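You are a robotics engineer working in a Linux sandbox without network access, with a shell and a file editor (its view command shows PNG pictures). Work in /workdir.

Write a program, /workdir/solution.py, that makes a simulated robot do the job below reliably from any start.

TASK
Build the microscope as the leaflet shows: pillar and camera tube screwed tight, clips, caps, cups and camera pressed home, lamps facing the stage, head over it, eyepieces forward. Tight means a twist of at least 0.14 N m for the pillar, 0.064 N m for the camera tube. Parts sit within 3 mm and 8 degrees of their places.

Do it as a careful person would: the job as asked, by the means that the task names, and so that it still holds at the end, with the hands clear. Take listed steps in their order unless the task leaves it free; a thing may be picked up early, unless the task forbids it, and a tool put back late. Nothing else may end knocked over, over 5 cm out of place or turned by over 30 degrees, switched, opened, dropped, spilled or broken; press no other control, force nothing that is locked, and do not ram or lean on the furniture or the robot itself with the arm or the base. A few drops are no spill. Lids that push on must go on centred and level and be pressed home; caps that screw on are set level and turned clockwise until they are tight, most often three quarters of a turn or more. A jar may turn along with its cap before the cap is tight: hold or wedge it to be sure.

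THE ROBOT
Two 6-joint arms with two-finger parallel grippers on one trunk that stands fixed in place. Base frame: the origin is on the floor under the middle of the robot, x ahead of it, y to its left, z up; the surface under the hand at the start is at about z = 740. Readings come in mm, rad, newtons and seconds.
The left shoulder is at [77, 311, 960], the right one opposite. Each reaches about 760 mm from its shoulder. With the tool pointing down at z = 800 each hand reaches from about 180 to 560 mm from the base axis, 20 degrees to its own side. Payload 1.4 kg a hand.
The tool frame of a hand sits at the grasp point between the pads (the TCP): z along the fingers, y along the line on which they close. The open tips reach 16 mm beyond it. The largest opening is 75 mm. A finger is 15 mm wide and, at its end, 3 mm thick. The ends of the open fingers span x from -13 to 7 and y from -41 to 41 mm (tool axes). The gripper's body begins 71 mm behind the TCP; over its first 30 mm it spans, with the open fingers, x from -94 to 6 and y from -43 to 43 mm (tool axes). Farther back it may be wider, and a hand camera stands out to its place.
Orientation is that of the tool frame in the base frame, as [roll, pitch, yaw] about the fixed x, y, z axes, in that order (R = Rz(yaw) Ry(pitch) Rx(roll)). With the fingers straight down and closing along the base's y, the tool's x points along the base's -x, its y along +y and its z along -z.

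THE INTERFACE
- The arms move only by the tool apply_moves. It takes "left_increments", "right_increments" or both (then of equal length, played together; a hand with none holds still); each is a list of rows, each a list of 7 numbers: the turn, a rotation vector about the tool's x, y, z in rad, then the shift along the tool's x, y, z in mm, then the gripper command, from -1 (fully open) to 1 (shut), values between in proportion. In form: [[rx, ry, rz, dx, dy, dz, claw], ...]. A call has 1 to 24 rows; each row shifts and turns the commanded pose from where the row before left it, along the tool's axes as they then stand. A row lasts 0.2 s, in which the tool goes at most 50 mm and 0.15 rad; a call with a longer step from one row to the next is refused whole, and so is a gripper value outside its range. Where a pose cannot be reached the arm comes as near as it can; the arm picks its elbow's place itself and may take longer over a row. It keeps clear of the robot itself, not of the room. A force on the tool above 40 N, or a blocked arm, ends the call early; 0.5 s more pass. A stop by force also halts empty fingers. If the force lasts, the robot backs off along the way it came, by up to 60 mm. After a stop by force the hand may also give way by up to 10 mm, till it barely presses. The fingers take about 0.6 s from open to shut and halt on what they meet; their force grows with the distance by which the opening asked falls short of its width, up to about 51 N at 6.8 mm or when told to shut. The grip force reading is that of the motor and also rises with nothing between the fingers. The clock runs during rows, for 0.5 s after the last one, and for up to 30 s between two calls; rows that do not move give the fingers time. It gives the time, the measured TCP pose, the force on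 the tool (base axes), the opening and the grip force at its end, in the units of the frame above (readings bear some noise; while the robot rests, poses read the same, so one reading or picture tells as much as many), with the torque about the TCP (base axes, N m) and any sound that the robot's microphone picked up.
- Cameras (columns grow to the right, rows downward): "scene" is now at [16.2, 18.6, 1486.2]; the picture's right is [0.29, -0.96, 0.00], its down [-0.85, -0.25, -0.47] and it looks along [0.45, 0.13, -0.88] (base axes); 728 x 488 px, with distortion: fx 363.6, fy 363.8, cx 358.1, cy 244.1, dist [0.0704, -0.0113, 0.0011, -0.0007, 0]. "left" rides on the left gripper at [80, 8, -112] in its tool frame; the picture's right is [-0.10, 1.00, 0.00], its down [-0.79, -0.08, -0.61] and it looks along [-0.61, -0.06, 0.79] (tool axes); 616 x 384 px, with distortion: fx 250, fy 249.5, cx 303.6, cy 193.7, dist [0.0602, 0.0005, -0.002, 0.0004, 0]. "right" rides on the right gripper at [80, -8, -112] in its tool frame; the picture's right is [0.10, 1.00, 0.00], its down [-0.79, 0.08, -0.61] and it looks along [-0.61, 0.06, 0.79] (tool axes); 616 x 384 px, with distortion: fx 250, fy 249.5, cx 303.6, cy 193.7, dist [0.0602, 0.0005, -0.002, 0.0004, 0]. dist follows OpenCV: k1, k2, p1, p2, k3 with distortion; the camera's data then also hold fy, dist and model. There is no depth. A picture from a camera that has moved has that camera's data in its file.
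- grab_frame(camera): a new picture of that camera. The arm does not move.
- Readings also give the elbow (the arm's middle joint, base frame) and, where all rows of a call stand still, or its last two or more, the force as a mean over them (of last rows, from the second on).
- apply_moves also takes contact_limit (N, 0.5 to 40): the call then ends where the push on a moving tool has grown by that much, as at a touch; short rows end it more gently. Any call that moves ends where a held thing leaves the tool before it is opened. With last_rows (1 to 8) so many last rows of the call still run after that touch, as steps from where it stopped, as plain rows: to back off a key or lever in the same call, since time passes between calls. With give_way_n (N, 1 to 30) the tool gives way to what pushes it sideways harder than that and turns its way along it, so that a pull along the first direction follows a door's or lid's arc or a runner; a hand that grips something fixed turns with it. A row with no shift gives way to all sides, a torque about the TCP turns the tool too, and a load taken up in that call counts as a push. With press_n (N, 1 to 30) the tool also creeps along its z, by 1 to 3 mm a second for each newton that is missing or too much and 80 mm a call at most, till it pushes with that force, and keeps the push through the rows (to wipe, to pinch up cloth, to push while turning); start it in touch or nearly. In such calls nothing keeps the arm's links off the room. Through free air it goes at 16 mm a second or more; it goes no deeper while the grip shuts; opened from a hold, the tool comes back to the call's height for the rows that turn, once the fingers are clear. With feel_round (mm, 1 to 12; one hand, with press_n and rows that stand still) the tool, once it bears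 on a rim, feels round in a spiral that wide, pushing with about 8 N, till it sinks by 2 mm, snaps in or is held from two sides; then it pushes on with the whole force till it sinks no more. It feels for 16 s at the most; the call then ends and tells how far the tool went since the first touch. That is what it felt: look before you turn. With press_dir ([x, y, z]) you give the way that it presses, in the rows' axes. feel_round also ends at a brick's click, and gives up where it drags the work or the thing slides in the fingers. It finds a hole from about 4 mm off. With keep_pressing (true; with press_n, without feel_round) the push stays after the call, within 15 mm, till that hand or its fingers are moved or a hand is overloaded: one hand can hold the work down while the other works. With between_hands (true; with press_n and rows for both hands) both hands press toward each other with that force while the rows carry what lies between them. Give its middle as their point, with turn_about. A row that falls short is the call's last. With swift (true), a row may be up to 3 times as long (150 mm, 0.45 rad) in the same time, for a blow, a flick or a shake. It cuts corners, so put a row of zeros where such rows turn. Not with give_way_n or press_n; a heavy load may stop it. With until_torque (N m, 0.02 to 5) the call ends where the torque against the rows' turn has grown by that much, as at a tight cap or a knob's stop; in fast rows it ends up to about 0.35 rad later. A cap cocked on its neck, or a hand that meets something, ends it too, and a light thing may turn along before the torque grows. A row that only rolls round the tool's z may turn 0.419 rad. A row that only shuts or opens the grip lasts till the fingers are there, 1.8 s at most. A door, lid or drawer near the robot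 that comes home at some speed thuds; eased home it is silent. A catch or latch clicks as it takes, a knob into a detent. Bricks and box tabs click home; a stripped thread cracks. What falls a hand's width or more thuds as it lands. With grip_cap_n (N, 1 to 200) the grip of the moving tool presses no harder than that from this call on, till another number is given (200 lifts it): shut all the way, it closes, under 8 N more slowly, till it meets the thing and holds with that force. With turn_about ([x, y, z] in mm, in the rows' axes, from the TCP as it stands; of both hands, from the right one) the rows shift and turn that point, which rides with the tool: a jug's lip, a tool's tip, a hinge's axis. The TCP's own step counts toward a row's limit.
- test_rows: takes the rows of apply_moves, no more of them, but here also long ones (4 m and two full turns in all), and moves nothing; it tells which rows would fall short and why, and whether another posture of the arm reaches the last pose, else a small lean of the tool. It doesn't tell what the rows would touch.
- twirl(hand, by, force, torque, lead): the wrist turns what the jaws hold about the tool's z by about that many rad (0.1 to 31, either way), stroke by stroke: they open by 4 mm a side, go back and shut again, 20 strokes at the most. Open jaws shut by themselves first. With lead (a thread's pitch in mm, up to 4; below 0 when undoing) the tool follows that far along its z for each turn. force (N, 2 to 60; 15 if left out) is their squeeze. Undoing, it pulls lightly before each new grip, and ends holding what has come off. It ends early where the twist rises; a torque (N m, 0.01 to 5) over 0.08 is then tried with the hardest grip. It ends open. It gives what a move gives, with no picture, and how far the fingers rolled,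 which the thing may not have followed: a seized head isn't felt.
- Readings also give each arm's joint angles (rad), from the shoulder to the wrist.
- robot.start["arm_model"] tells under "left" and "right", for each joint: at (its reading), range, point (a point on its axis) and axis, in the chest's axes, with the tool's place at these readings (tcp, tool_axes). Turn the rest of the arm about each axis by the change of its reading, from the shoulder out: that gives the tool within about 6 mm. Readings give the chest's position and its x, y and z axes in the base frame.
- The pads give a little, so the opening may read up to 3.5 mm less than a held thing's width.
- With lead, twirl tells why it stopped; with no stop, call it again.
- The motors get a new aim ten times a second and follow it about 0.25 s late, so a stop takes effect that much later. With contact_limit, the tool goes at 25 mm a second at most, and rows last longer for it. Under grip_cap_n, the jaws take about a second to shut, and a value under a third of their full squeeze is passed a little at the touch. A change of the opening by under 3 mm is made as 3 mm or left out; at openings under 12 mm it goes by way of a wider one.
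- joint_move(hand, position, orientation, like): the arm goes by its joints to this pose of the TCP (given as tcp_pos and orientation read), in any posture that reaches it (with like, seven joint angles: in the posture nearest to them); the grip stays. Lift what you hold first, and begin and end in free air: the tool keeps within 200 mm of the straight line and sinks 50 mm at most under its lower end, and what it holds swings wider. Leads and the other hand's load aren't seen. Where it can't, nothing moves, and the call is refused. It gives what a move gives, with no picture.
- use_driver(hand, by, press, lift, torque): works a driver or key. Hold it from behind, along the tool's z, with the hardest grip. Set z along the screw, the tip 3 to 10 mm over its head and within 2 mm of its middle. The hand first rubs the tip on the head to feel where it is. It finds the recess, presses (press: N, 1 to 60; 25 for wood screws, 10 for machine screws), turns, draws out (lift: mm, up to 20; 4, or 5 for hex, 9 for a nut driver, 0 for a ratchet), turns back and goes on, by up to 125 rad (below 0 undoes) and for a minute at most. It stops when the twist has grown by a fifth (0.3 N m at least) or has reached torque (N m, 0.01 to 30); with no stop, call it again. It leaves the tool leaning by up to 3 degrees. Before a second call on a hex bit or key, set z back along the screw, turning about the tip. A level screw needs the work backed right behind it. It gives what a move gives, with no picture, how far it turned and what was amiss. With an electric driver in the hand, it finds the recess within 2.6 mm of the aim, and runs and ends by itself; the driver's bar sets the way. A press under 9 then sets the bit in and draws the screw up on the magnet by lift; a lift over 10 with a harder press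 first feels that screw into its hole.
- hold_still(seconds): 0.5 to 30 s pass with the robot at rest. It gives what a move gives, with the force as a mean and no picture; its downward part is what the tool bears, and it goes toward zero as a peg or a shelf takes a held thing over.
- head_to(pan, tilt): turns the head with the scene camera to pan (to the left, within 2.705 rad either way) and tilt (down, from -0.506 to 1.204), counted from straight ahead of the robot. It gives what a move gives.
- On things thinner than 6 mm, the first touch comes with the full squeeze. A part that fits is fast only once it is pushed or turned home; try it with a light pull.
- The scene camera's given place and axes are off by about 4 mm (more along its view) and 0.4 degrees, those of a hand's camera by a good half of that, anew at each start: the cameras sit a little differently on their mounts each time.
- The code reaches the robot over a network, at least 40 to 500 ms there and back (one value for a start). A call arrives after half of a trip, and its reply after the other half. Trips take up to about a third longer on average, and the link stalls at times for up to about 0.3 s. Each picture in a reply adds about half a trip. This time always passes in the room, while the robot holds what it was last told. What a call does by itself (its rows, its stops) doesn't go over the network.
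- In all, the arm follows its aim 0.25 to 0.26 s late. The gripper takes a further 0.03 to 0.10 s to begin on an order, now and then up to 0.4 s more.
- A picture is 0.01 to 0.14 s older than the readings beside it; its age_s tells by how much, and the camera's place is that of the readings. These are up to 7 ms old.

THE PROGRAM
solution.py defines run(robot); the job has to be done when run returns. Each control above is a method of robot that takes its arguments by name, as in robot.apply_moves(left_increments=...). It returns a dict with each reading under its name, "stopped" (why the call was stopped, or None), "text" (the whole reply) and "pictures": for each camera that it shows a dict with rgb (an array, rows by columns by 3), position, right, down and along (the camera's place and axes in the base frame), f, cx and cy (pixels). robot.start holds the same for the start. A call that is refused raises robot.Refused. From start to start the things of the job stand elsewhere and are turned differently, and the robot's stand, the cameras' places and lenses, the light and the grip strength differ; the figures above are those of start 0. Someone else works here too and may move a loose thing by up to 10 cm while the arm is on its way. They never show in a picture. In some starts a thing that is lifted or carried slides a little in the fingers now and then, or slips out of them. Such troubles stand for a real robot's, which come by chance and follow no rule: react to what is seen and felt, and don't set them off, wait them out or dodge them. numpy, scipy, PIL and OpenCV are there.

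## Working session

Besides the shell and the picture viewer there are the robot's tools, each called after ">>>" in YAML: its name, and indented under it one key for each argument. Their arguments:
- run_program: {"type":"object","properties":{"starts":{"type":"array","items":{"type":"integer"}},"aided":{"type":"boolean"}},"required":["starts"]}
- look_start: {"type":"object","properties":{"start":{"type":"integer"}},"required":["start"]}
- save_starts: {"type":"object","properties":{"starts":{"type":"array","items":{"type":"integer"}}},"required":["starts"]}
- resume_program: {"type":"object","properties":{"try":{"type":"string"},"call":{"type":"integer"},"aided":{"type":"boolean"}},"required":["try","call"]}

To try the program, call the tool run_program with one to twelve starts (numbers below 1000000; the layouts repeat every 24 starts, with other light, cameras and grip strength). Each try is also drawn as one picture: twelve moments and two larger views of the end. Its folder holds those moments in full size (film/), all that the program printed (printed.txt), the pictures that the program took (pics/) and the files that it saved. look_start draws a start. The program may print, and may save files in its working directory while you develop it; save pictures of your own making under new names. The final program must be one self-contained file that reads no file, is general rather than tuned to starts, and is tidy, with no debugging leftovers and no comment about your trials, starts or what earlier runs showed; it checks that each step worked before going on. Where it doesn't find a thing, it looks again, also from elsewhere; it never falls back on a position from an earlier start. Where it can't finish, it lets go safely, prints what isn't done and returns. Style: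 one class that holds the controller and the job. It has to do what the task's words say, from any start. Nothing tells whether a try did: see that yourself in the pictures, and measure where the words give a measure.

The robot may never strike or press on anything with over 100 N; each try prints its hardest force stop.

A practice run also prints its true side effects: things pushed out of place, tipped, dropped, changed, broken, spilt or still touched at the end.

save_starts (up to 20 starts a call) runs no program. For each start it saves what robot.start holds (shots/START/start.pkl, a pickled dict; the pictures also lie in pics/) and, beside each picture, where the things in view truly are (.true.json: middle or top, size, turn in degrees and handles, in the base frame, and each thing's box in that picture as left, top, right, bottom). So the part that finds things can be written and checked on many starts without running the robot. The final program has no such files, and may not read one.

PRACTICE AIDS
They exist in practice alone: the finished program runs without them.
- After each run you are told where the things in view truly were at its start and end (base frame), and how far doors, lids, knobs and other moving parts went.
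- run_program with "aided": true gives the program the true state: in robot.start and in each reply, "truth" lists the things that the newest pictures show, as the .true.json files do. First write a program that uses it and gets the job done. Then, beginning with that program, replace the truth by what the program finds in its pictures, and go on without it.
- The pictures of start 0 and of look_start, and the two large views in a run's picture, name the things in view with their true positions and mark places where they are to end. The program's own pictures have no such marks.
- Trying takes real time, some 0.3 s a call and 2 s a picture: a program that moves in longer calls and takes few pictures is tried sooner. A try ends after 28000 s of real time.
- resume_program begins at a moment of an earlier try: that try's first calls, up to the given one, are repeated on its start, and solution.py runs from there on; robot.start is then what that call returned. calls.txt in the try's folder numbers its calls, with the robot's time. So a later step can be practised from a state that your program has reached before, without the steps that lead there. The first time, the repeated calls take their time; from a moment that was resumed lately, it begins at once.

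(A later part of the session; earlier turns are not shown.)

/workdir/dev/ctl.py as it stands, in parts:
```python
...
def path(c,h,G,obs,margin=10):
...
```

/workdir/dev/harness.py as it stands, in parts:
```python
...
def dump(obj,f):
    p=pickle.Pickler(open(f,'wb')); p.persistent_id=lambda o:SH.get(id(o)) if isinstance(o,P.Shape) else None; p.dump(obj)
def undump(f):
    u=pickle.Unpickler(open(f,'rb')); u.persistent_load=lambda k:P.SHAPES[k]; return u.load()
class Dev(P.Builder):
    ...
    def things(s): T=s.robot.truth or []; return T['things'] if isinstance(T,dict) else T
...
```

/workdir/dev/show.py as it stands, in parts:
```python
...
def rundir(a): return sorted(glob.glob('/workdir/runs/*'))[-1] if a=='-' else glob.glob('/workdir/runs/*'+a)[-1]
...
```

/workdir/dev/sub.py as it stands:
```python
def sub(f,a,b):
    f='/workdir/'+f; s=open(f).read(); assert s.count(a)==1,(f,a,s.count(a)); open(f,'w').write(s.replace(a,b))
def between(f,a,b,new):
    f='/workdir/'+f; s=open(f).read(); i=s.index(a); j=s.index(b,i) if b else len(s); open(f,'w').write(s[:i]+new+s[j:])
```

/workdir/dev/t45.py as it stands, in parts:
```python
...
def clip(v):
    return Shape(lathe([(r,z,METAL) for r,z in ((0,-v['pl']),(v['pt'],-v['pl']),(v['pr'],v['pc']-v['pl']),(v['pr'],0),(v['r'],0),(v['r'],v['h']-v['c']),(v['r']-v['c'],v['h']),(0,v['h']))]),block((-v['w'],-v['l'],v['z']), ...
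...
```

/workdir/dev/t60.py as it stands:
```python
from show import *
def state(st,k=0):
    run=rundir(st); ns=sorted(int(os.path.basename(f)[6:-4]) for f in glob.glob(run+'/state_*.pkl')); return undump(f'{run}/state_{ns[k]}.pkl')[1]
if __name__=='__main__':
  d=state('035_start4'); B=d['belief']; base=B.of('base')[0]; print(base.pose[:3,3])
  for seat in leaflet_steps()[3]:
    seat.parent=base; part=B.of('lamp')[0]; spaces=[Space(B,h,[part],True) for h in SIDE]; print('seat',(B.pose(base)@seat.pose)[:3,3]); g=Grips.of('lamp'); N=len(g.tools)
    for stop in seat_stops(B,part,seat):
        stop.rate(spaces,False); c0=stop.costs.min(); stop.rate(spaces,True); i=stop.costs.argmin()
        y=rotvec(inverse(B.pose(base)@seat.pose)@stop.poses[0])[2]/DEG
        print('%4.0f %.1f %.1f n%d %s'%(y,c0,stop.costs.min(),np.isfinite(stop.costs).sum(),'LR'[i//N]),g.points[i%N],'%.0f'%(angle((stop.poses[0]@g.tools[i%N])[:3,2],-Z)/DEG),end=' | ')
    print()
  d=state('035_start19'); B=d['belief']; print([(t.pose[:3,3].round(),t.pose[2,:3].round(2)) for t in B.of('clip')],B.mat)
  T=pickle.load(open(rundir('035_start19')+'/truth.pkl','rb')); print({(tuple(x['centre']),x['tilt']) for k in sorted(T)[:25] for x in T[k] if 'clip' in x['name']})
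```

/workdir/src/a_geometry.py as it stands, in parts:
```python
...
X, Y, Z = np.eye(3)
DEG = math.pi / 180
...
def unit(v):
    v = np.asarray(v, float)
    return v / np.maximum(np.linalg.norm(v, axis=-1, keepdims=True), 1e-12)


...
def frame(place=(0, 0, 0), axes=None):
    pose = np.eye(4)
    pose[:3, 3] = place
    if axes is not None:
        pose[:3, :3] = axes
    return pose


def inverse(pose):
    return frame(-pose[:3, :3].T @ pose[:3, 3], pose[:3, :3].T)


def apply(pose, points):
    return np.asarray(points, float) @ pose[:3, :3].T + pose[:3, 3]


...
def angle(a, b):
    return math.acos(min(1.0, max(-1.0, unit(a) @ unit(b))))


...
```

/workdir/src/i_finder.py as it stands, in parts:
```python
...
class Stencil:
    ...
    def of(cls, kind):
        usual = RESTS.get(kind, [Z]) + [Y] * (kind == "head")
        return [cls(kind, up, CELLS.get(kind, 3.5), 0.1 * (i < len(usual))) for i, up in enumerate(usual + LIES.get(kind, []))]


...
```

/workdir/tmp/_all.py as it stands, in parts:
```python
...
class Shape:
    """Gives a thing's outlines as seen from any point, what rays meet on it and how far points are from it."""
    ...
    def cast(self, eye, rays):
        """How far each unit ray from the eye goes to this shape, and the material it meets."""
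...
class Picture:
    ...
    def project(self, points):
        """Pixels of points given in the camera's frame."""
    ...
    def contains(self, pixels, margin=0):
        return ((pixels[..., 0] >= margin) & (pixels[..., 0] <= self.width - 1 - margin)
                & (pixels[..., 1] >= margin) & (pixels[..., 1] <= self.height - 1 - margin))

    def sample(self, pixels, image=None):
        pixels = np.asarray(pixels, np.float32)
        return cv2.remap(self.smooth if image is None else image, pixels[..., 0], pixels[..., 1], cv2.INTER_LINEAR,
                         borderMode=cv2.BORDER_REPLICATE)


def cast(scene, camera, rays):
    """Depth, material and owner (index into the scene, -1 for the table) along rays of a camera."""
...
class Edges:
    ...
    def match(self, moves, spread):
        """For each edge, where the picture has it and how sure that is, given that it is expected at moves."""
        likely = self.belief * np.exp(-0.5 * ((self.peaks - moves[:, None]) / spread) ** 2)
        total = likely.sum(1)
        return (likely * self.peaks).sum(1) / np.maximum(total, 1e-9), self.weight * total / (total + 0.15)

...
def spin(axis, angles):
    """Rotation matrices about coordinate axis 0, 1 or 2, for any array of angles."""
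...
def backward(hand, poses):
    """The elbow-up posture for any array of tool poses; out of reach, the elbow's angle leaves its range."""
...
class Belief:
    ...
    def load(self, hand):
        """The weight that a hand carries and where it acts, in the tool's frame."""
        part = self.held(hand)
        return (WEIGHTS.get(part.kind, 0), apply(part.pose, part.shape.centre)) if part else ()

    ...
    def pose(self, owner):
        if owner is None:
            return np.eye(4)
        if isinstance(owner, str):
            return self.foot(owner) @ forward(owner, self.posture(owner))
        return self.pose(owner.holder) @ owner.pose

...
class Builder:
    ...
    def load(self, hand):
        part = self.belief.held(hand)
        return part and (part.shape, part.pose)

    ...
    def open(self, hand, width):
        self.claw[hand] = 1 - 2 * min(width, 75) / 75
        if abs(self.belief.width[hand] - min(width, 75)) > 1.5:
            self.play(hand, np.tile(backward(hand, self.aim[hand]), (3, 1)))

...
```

```bash
cd /workdir; awk '$1>=1069 && $1<=1090' runs/036_start2/joints.txt | cut -c1-200; sed -n '1083,1088p' runs/036_start2/calls.txt; grep -h -E "passed its limit" runs/03[56]_start*/log.txt | grep STOP | cut -c1-80; cd dev; python - <<'EOF'
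from t60 import *
n,d=undump(rundir('036_start2')+'/state_1084.pkl'); B=d['belief']; print([(t.kind,B.pose(t)[:3,3].round().tolist()) for t in B.of('arm','pillar','base','head')]); print(B.read, {h:backward(h,d['aim'][h]) for h in SIDE},B.width,d['claw'])
EOF
```

```text
1069 l lag [  5.  13.  -9. -10.   5.   4.] fr [ 4. 15.  9. 10.  7.  7.] tcp [588.2 217.3 777.9] w 59.0 f [-5.   0.4  1.9]
1070 l lag [  5.   9.  -0. -12.   7.   4.] fr [ 4. 15.  9. 10.  7.  7.] tcp [590.2 217.  778.4] w 43.6 f [-1.8  0.   1.8]
1071 l lag [ 0. 25. 14. 23. 10. -0.] fr [ 4. 17. 11. 12.  8.  7.] tcp [601.2 215.2 823. ] w 1.8 f [-0.1  0.1 -1.9]
1074 l lag [-9. -5. -5. 11. -4.  7.] fr [ 4.  5.  9. 12.  6.  7.] tcp [ 277.5  300.2 1413.1] w 0.0 f [-0.2  1.8 -1.1]
1076 l lag [-5.  8. -2. 14. -8. -6.] fr [ 4. 14.  9.  7.  7.  7.] tcp [469.4 198.8 863.5] w 0.0 f [-1.   0.9  1.3]
1078 l lag [  7.  17. -22.  17.  11.  11.] fr [ 4. 15.  9.  6.  6.  7.] tcp [526.3 224.  878.3] w 0.0 f [-3.6  0.5 -0.7]
1080 l lag [ -7.  18. -16.   9. -13.  -6.] fr [ 4. 16.  9.  7.  9.  7.] tcp [482.2 109.7 881.8] w 0.0 f [-3.   2.5  0.6]
1083 l lag [ -1.  -5.   5. -16.   2.  -5.] fr [ 4.  5.  9. 12.  6.  7.] tcp [ 279.7  298.6 1408.1] w 0.0 f [ 0.4 -2.5  0.8]
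1085 l lag [-1.  1.  0. -2. -1. -0.] fr [ 4. 14.  9.  9.  7.  7.] tcp [532.  208.8 804.5] w 0.0 f [ 0.1  0.9 -1.2]
1086 l lag [-1. -1.  2. -2. -2. -0.] fr [ 4. 14.  9.  9.  7.  7.] tcp [532.3 208.6 804.1] w 10.1 f [-1.4  0.7 -0.3]
1087 l lag [ -5. -18.  13.  -1.  -9.  -7.] fr [ 4. 13.  9.  9.  7.  7.] tcp [506.4 205.  826.1] w 10.1 f [ 3.1 -1.3 -0.9]
1089 l lag [-6. -8.  3.  5. -2. 10.] fr [ 4.  5.  9. 12.  6.  7.] tcp [ 277.3  298.8 1413.7] w 10.1 f [ 0.1 -0.8  0.8]
1083 2039.7 s apply_moves
1084 2039.8 s grab_frame
1085 2047.5 s apply_moves
1086 2048.8 s apply_moves
1087 2051.1 s apply_moves
1088 2052.0 s joint_move
   STOP 655 stopped in row 24 (left hand): the force on the tool passed its limi
   STOP 1085 stopped in row 24 (left hand): the force on the tool passed its lim
[('base', [468.0, -19.0, 740.0]), ('head', [511.0, -209.0, 783.0]), ('arm', [591.0, 218.0, 740.0]), ('pillar', [543.0, -16.0, 770.0])]
{'left': array([-0.01, -0.7 ,  1.61,  0.39, -0.04, -0.01]), 'right': array([-0.02, -0.72,  1.61,  0.26, -0.01,  0.  ])} {'left': array([-0.01, -0.7 ,  1.62,  0.37, -0.04, -0.01]), 'right': array([-0.  , -0.72,  1.61,  0.26,  0.  , -0.01])} {'left': 0.0, 'right': 36.4} {'left': 1.0, 'right': 0.002666666666666706}
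```

```bash
cd /workdir/dev; sed -n 1,75p ../src/d_picture.py | grep -v '^$' | head -80; grep -n '"clip"' -A4 ../src/c_parts.py | head -12; grep -n "class View" -A22 ../src/i_finder.py; grep -n "def lacks" -A22 ../src/i_finder.py
```

```text
# ---------------------------------------------------------------- pictures and the edges in them
TABLE = 740.0
class Picture:
    """One picture with its lens, and the camera's pose as the robot reads it."""
    def __init__(self, data):
        self.rgb = np.asarray(data["rgb"])
        self.height, self.width = self.rgb.shape[:2]
        self.lens = np.array([[data["f"], 0, data["cx"]], [0, data["fy"], data["cy"]], [0, 0, 1.0]])
        self.distortion = np.array(data["dist"], float)
        self.read = frame(data["position"], square(np.column_stack([data["right"], data["down"], data["along"]])))
    @property
    @functools.lru_cache(maxsize=4)
    def smooth(self):
        return cv2.GaussianBlur(self.rgb.astype(np.float32), (0, 0), 0.7)
    def project(self, points):
        """Pixels of points given in the camera's frame."""
        depth = np.maximum(points[..., 2], 1e-3)
        x, y = np.clip(points[..., 0] / depth, -2.2, 2.2), np.clip(points[..., 1] / depth, -2.2, 2.2)
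        k1, k2, p1, p2, _ = self.distortion
        r2 = x * x + y * y
        scale = 1 + (k1 + k2 * np.minimum(r2, 3.5)) * np.minimum(r2, 3.5)
        return np.stack([self.lens[0, 0] * (x * scale + 2 * p1 * x * y + p2 * (r2 + 2 * x * x)) + self.lens[0, 2],
                         self.lens[1, 1] * (y * scale + p1 * (r2 + 2 * y * y) + 2 * p2 * x * y) + self.lens[1, 2]], -1)
    def rays(self, pixels):
        """Unit rays through pixels, in the camera's frame."""
        flat = cv2.undistortPointsIter(np.asarray(pixels, float).reshape(-1, 1, 2), self.lens, self.distortion,
                                       None, None, (cv2.TERM_CRITERIA_COUNT, 12, 0)).reshape(-1, 2)
        return unit(np.column_stack([flat, np.ones(len(flat))]))
    def contains(self, pixels, margin=0):
        return ((pixels[..., 0] >= margin) & (pixels[..., 0] <= self.width - 1 - margin)
                & (pixels[..., 1] >= margin) & (pixels[..., 1] <= self.height - 1 - margin))
    def sample(self, pixels, image=None):
        pixels = np.asarray(pixels, np.float32)
        return cv2.remap(self.smooth if image is None else image, pixels[..., 0], pixels[..., 1], cv2.INTER_LINEAR,
                         borderMode=cv2.BORDER_REPLICATE)
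def cast(scene, camera, rays):
    """Depth, material and owner (index into the scene, -1 for the table) along rays of a camera."""
    rays = rays @ camera[:3, :3].T
    depth = np.where(rays[:, 2] < -1e-3, (TABLE - 6 - camera[2, 3]) / np.minimum(rays[:, 2], -1e-3), 1e5)
    material, owner = np.where(depth < 1500, MAT, NOTHING), np.full(len(rays), -1)
    for index, (shape, pose) in enumerate(scene):
        far, kind = shape.cast((camera[:3, 3] - pose[:3, 3]) @ pose[:3, :3], rays @ pose[:3, :3])
        nearer = far < depth
        depth[nearer], material[nearer], owner[nearer] = far[nearer], kind[nearer], index
    return depth, material, owner
class Edges:
    """The visible edges of one thing of a scene, and the picture's contrast across each of them."""
    STEP = 0.5
    def __init__(self, picture, camera, scene, index, most=360):
        shape, pose = scene[index]
        self.picture = picture
        seen = inverse(camera) @ pose
        points, directions, exists = shape.outline(inverse(seen)[:3, 3])
        inside = apply(seen, points)
        pixels = picture.project(inside)
        tangents = picture.project(inside + 0.2 * directions @ seen[:3, :3].T) - pixels
        sight = np.linalg.norm(tangents, axis=1) * inside[:, 2] / (0.2 * picture.lens[0, 0])
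        ids = np.flatnonzero(exists & (inside[:, 2] > 20) & picture.contains(pixels, 3) & (sight > 0.25))
        ids = ids[np.linspace(0, len(ids) - 1, min(len(ids), 3 * most)).astype(int)]
        self.count = 0
33:    "clip": Shape(
34-        lathe([(r, z, METAL) for r, z in ((0, -8.3), (0.8, -8.3), (1.6, -6.4), (1.6, 0), (5.25, 0), (5.25, 13.2), (4.2, 14.2),
35-                                          (0, 14.2))]),
36-        block((-3.6, -38.5, 2.3), (3.6, -4.5, 3.6), METAL), spacing=1.5),
37-    "lamp": Shape(
55:class View:
56-    """A picture with the arms as they stood, to be set against what is known."""
57-
58-    def __init__(self, belief, name, picture):
59-        self.name, self.picture, self.arms = name, picture, belief.arms()
60-        green = greenish(picture.smooth[::4, ::4])
61-        if green.sum() > 150 or name not in belief.greens:
62-            belief.greens[name] = np.median(picture.smooth[::4, ::4][green], 0) if green.any() else COLOURS[MAT]
63-        self.green = belief.greens[name]
64-
65-    def prepare(self, belief):
66-        """Draws all that is known into the picture, freed of distortion."""
67-        picture = self.picture
68-        belief.recall(self.arms)
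69-        self.camera = belief.camera(self.name, picture)[0]
70-        tint = tints(cv2.undistort(picture.smooth, picture.lens, picture.distortion), self.green)
71-        self.likes = np.stack([likeness(tint, *material) for material in TINTS])
72-        pixels = np.mgrid[0.5:picture.width:2, 0.5:picture.height:2].T
73-        self.rays = unit(np.dstack([pixels, np.ones(pixels.shape[:2])]) @ np.linalg.inv(picture.lens).T).astype(np.float32)
74-        rays = self.rays @ self.camera[:3, :3].T
75-        self.depth = ((TABLE - 2 - self.camera[2, 3]) / np.minimum(rays[..., 2], -1e-3)).astype(np.float32)
76-        places = self.camera[:2, 3] + rays[..., :2] * self.depth[..., None]
77-        near, far = places - belief.mat[0], (places - belief.mat[1]).max(-1)
320:def lacks(belief, name, picture, thing):
321-    """Whether a picture has the colours of what lies behind a thing rather than the thing's own."""
322-    scene, camera, index = belief.scene(), belief.camera(name, picture)[0], belief.things.index(thing)
323-    inside = apply(inverse(camera) @ scene[index][1], Stencil.of(thing.kind)[0].points[:100])
324-    pixels, (_, material, owner) = picture.project(inside), cast(scene, camera, unit(inside))
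325-    behind = cast(scene[:index] + scene[index + 1:], camera, unit(inside))[1]
326-    seen = (owner == index) & picture.contains(pixels, 3) & (inside[:, 2] > 20) & (behind < HAND) & (behind != material)
327-    if seen.sum() < 30:
328-        return False
329-    tint = tints(picture.sample(pixels[None, seen])[0], belief.greens[name])
330-    own, other = (likeness(tint, *TINTS[which[seen]].swapaxes(0, 1)) for which in (material, behind))
331-    return np.mean(other > own + 8) > 0.6
332-
333-
334-TRACE = []
335-
336-
```

```bash
cd /workdir/dev; cp -r ../src ../bak/src_0520; head -20 ../src/a_geometry.py; python - <<'EOF'
from sub import *
sub('src/i_finder.py','''    return np.mean(other > own + 8) > 0.6
''','''    return np.mean(other > own + 8) > 0.6


POST, YAWS = Shape(rod((0, 0, 0), (0, 0, 14.2), 5.8, METAL)), np.arange(-90, 90) * 2 * DEG


def blade_merits(belief, name, picture, clip):
    """How plainly a picture shows the two edges of a seated clip's blade at each of YAWS.

    Only those stretches count that lie against one plain face of the stage."""
    scene, camera = belief.scene(), belief.camera(name, picture)[0]
    scene[belief.things.index(clip)] = POST, belief.pose(clip)
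    stage = inverse(camera) @ belief.pose(clip.holder)
    level = stage @ frame(clip.pose[:3, 3] + 3.2 * Z)
    grid = apply(level, np.mgrid[-45:46:1.5, -45:46:1.5, :1].reshape(3, -1).T)
    depth, material, _ = cast(scene, camera, unit(grid))
    flat = np.abs(apply(inverse(stage), unit(grid) * depth[:, None])[:, 2] - DECK) < 2.8
    material = np.where(flat & picture.contains(picture.project(grid), 2), material, -1).reshape(61, 61)
    plain = (ndimage.minimum_filter(material, 3) == ndimage.maximum_filter(material, 3)) & (material >= 0)
    spots = np.mgrid[-8:-38:-1, -6.5:6.6:0.5, :1].reshape(3, -1).T[:, [1, 0, 2]] @ spin(2, YAWS).swapaxes(1, 2)
    grey = picture.sample(picture.project(apply(level, spots))).mean(-1).reshape(len(YAWS), 30, 27)
    plain = plain[tuple(np.rint(spots[..., :2] / 1.5 + 30).astype(int).transpose(2, 0, 1))].reshape(grey.shape)
    slopes = (grey[..., 3:] - grey[..., :-3]) / (0.05 * (grey[..., 3:] + grey[..., :-3]) + 6)
    slopes = np.abs(ndimage.uniform_filter1d(slopes, 5, axis=1))
    edges = np.clip((np.array([slopes[..., 3:7].max(-1), slopes[..., -7:-3].max(-1)]) - 0.15) / 0.6, 0, 1) - 0.2
    seen = np.array([plain[..., 5:8].all(-1), plain[..., -8:-5].all(-1)])
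    return (edges * seen).sum((0, 2)) / 4 + (edges.min(0) * seen.all(0)).sum(1) / 2
''')
EOF
cat > t72.py <<'EOF'
"blade_merits vs truth"
from show import *
import re
out=[]
for run in sorted(glob.glob('/workdir/runs/03[56]_start*'))[int(sys.argv[1])::2]:
    T=pickle.load(open(run+'/truth.pkl','rb')); ns=set()
    for l in open(run+'/log.txt'):
        m=re.match(r'(\d+) (confirm clip|bearing clip|confirm lamp)',l)
        if m and os.path.exists(f'{run}/seen/{m[1]}.pkl'): ns.add(int(m[1]))
    for n in sorted(ns):
        name,p,B=seen(run,n); C=B.camera(name,p)[0]
        for t in B.things:
            if t.kind!='clip' or not t.seat: continue
            P=B.pose(t); s=P[:3,3]-C[:3,3]
            cs=[x for x in T.get(n,[]) if x['name'].endswith('clip')]; bs=[x for x in T.get(n,[]) if x['name'].endswith('base')]
            if not cs or not bs or np.linalg.norm(s)>330 or angle(s,-Z)>70*DEG: continue
            b=B.of('base')[0]; e=apply(b.pose,b.shape.middle)-bs[0]['centre']
            x=min(cs,key=lambda x:np.linalg.norm(apply(P,6*Z)-e-x['centre']+spin(2,x['yaw']*DEG)@[0,-16,0]))
            if np.linalg.norm((P[:3,3]-e-x['centre']+spin(2,x['yaw']*DEG)@[0,-16,0])[:2])>12: continue
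            true=(x['yaw']-bs[0]['yaw']+180)%360-180; t0=time.time()
            out.append((run[-11:],n,true,blade_merits(B,name,p,t),angle(s,-Z)/DEG,np.linalg.norm(s),time.time()-t0,sum(x.seat is not None for x in B.things)))
pickle.dump(out,open('/workdir/tmp/t72_%s.pkl'%sys.argv[1],'wb'))
EOF
grep -n "^import\|^from" ../src/*.py; (python t72.py 0 & python t72.py 1; wait) 2>&1 | tail -5
```

```text
import contextlib
import functools
import itertools
import math
import re
from types import SimpleNamespace

import cv2
import numpy as np
from scipy.ndimage import map_coordinates
from scipy.sparse.csgraph import dijkstra
from scipy.spatial import ConvexHull
from scipy.spatial.distance import cdist
from scipy.spatial.transform import Rotation

X, Y, Z = np.eye(3)
DEG = math.pi / 180


# ---------------------------------------------------------------- rigid motions (mm, rad)
../src/a_geometry.py:1:import contextlib
../src/a_geometry.py:2:import functools
../src/a_geometry.py:3:import itertools
../src/a_geometry.py:4:import math
../src/a_geometry.py:5:import re
../src/a_geometry.py:6:from types import SimpleNamespace
../src/a_geometry.py:8:import cv2
../src/a_geometry.py:9:import numpy as np
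../src/a_geometry.py:10:from scipy.ndimage import map_coordinates
../src/a_geometry.py:11:from scipy.sparse.csgraph import dijkstra
../src/a_geometry.py:12:from scipy.spatial import ConvexHull
../src/a_geometry.py:13:from scipy.spatial.distance import cdist
../src/a_geometry.py:14:from scipy.spatial.transform import Rotation
                                 ~~~~~~~~~~~~^^^^^^^^^^^^
  File "/workdir/tmp/_all.py", line 1802, in blade_merits
    plain = (ndimage.minimum_filter(material, 3) == ndimage.maximum_filter(material, 3)) & (material >= 0)
             ^^^^^^^
NameError: name 'ndimage' is not defined
```

```bash
cd /workdir/dev; python - <<'EOF'
from sub import *
sub('src/a_geometry.py','from scipy.ndimage import map_coordinates','from scipy.ndimage import map_coordinates, maximum_filter, minimum_filter, uniform_filter1d')
s=open('/workdir/src/i_finder.py').read().replace('ndimage.',''); open('/workdir/src/i_finder.py','w').write(s)
EOF
python -c "import show"; (python t72.py 0 & (sleep 3; python t72.py 1); wait) 2>&1 | tail -5; cat > t73.py <<'EOF'
import pickle,numpy as np
O=sum((pickle.load(open('/workdir/tmp/t72_%d.pkl'%i,'rb')) for i in (0,1)),[]); Y=np.arange(-90,90)*2; R=[]
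for run,n,true,M,a,d,t,k in O:
    b=M.argmax(); dy=(Y-Y[b]+180)%360-180; w=np.maximum(M-0.6*M[b],0)*(np.abs(dy)<=8); y=Y[b]+(w*dy).sum()/max(w.sum(),1e-6)
    R.append(((y-true+180)%360-180,M[b],true,a,d,t,k,M[np.abs((Y-true+180)%360-180)<5].max(),M[np.abs(Y)<9].max()))
R=np.array(R); print(len(R),'time',R[:,5].mean())
for nm,s in (('near0',np.abs(R[:,2])<10),('10-25',(np.abs(R[:,2])>=10)&(np.abs(R[:,2])<25)),('off',np.abs(R[:,2])>=25)):
  for lo,hi in((0,40),(40,55),(55,63),(63,70)):
    k=s&(R[:,3]>lo)&(R[:,3]<=hi); g=k&(R[:,1]>8)
    if k.sum(): print(nm,lo,'n',k.sum(),'plain',g.sum(),'<4',(np.abs(R[g,0])<4).sum(),'<2',(np.abs(R[g,0])<2).sum(),'merit at true',np.percentile(R[k,7],[10,50,90]).round(1),'max at 0: %.1f'%R[k,8].max(),'bad',[(int(r[2]),int(r[0]),int(r[1]),int(r[7])) for r in R[g] if abs(r[0])>4][:6])
EOF
python t73.py
```

```text
612 time 0.022771665862962313
near0 0 n 154 plain 92 <4 90 <2 80 merit at true [ 0.  10.5 15.4] max at 0: 16.8 bad [(0, -8, 10, 9), (-4, -9, 16, 14)]
near0 40 n 73 plain 51 <4 48 <2 43 merit at true [ 1.  10.8 14.2] max at 0: 17.2 bad [(-1, 4, 8, 8), (-2, -11, 13, 13), (1, -4, 10, 9)]
near0 55 n 20 plain 13 <4 13 <2 9 merit at true [ 4.2  9.3 13.7] max at 0: 17.4 bad []
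near0 63 n 11 plain 11 <4 10 <2 9 merit at true [10.7 12.7 13.7] max at 0: 15.6 bad [(-1, 4, 15, 13)]
10-25 0 n 29 plain 21 <4 18 <2 17 merit at true [ 0.  15.3 18.7] max at 0: 15.8 bad [(-19, 4, 14, 12), (21, 64, 10, 0), (-14, -77, 8, 6)]
10-25 40 n 47 plain 42 <4 36 <2 34 merit at true [ 4.4 13.7 20.6] max at 0: 17.8 bad [(-19, -11, 14, 6), (-19, -13, 10, 7), (-10, -13, 13, 6), (-19, -14, 9, 7), (-13, -8, 8, 5), (21, 77, 9, 1)]
10-25 55 n 7 plain 7 <4 7 <2 7 merit at true [ 9.5 15.  17.4] max at 0: 12.8 bad []
10-25 63 n 1 plain 1 <4 0 <2 0 merit at true [4.6 4.6 4.6] max at 0: 0.0 bad [(12, 68, 8, 4)]
off 0 n 129 plain 97 <4 83 <2 69 merit at true [ 0.  13.4 22. ] max at 0: 3.4 bad [(80, -10, 10, 5), (80, 9, 12, 4), (-78, 161, 12, 0), (-91, 15, 8, 6), (-77, 160, 12, 0), (-77, 165, 16, 10)]
off 40 n 122 plain 98 <4 85 <2 80 merit at true [ 4.4 14.8 22.7] max at 0: 4.4 bad [(-44, -16, 12, 8), (-78, 4, 12, 12), (-71, -15, 13, 10), (-27, -12, 12, 7), (-27, -12, 13, 11), (-69, -14, 9, 4)]
off 55 n 13 plain 11 <4 9 <2 3 merit at true [ 7.2 17.  20.4] max at 0: 4.0 bad [(-165, -110, 20, 7), (-99, 16, 13, 11)]
off 63 n 6 plain 5 <4 5 <2 3 merit at true [ 6.7 20.  22.6] max at 0: 7.1 bad []
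```

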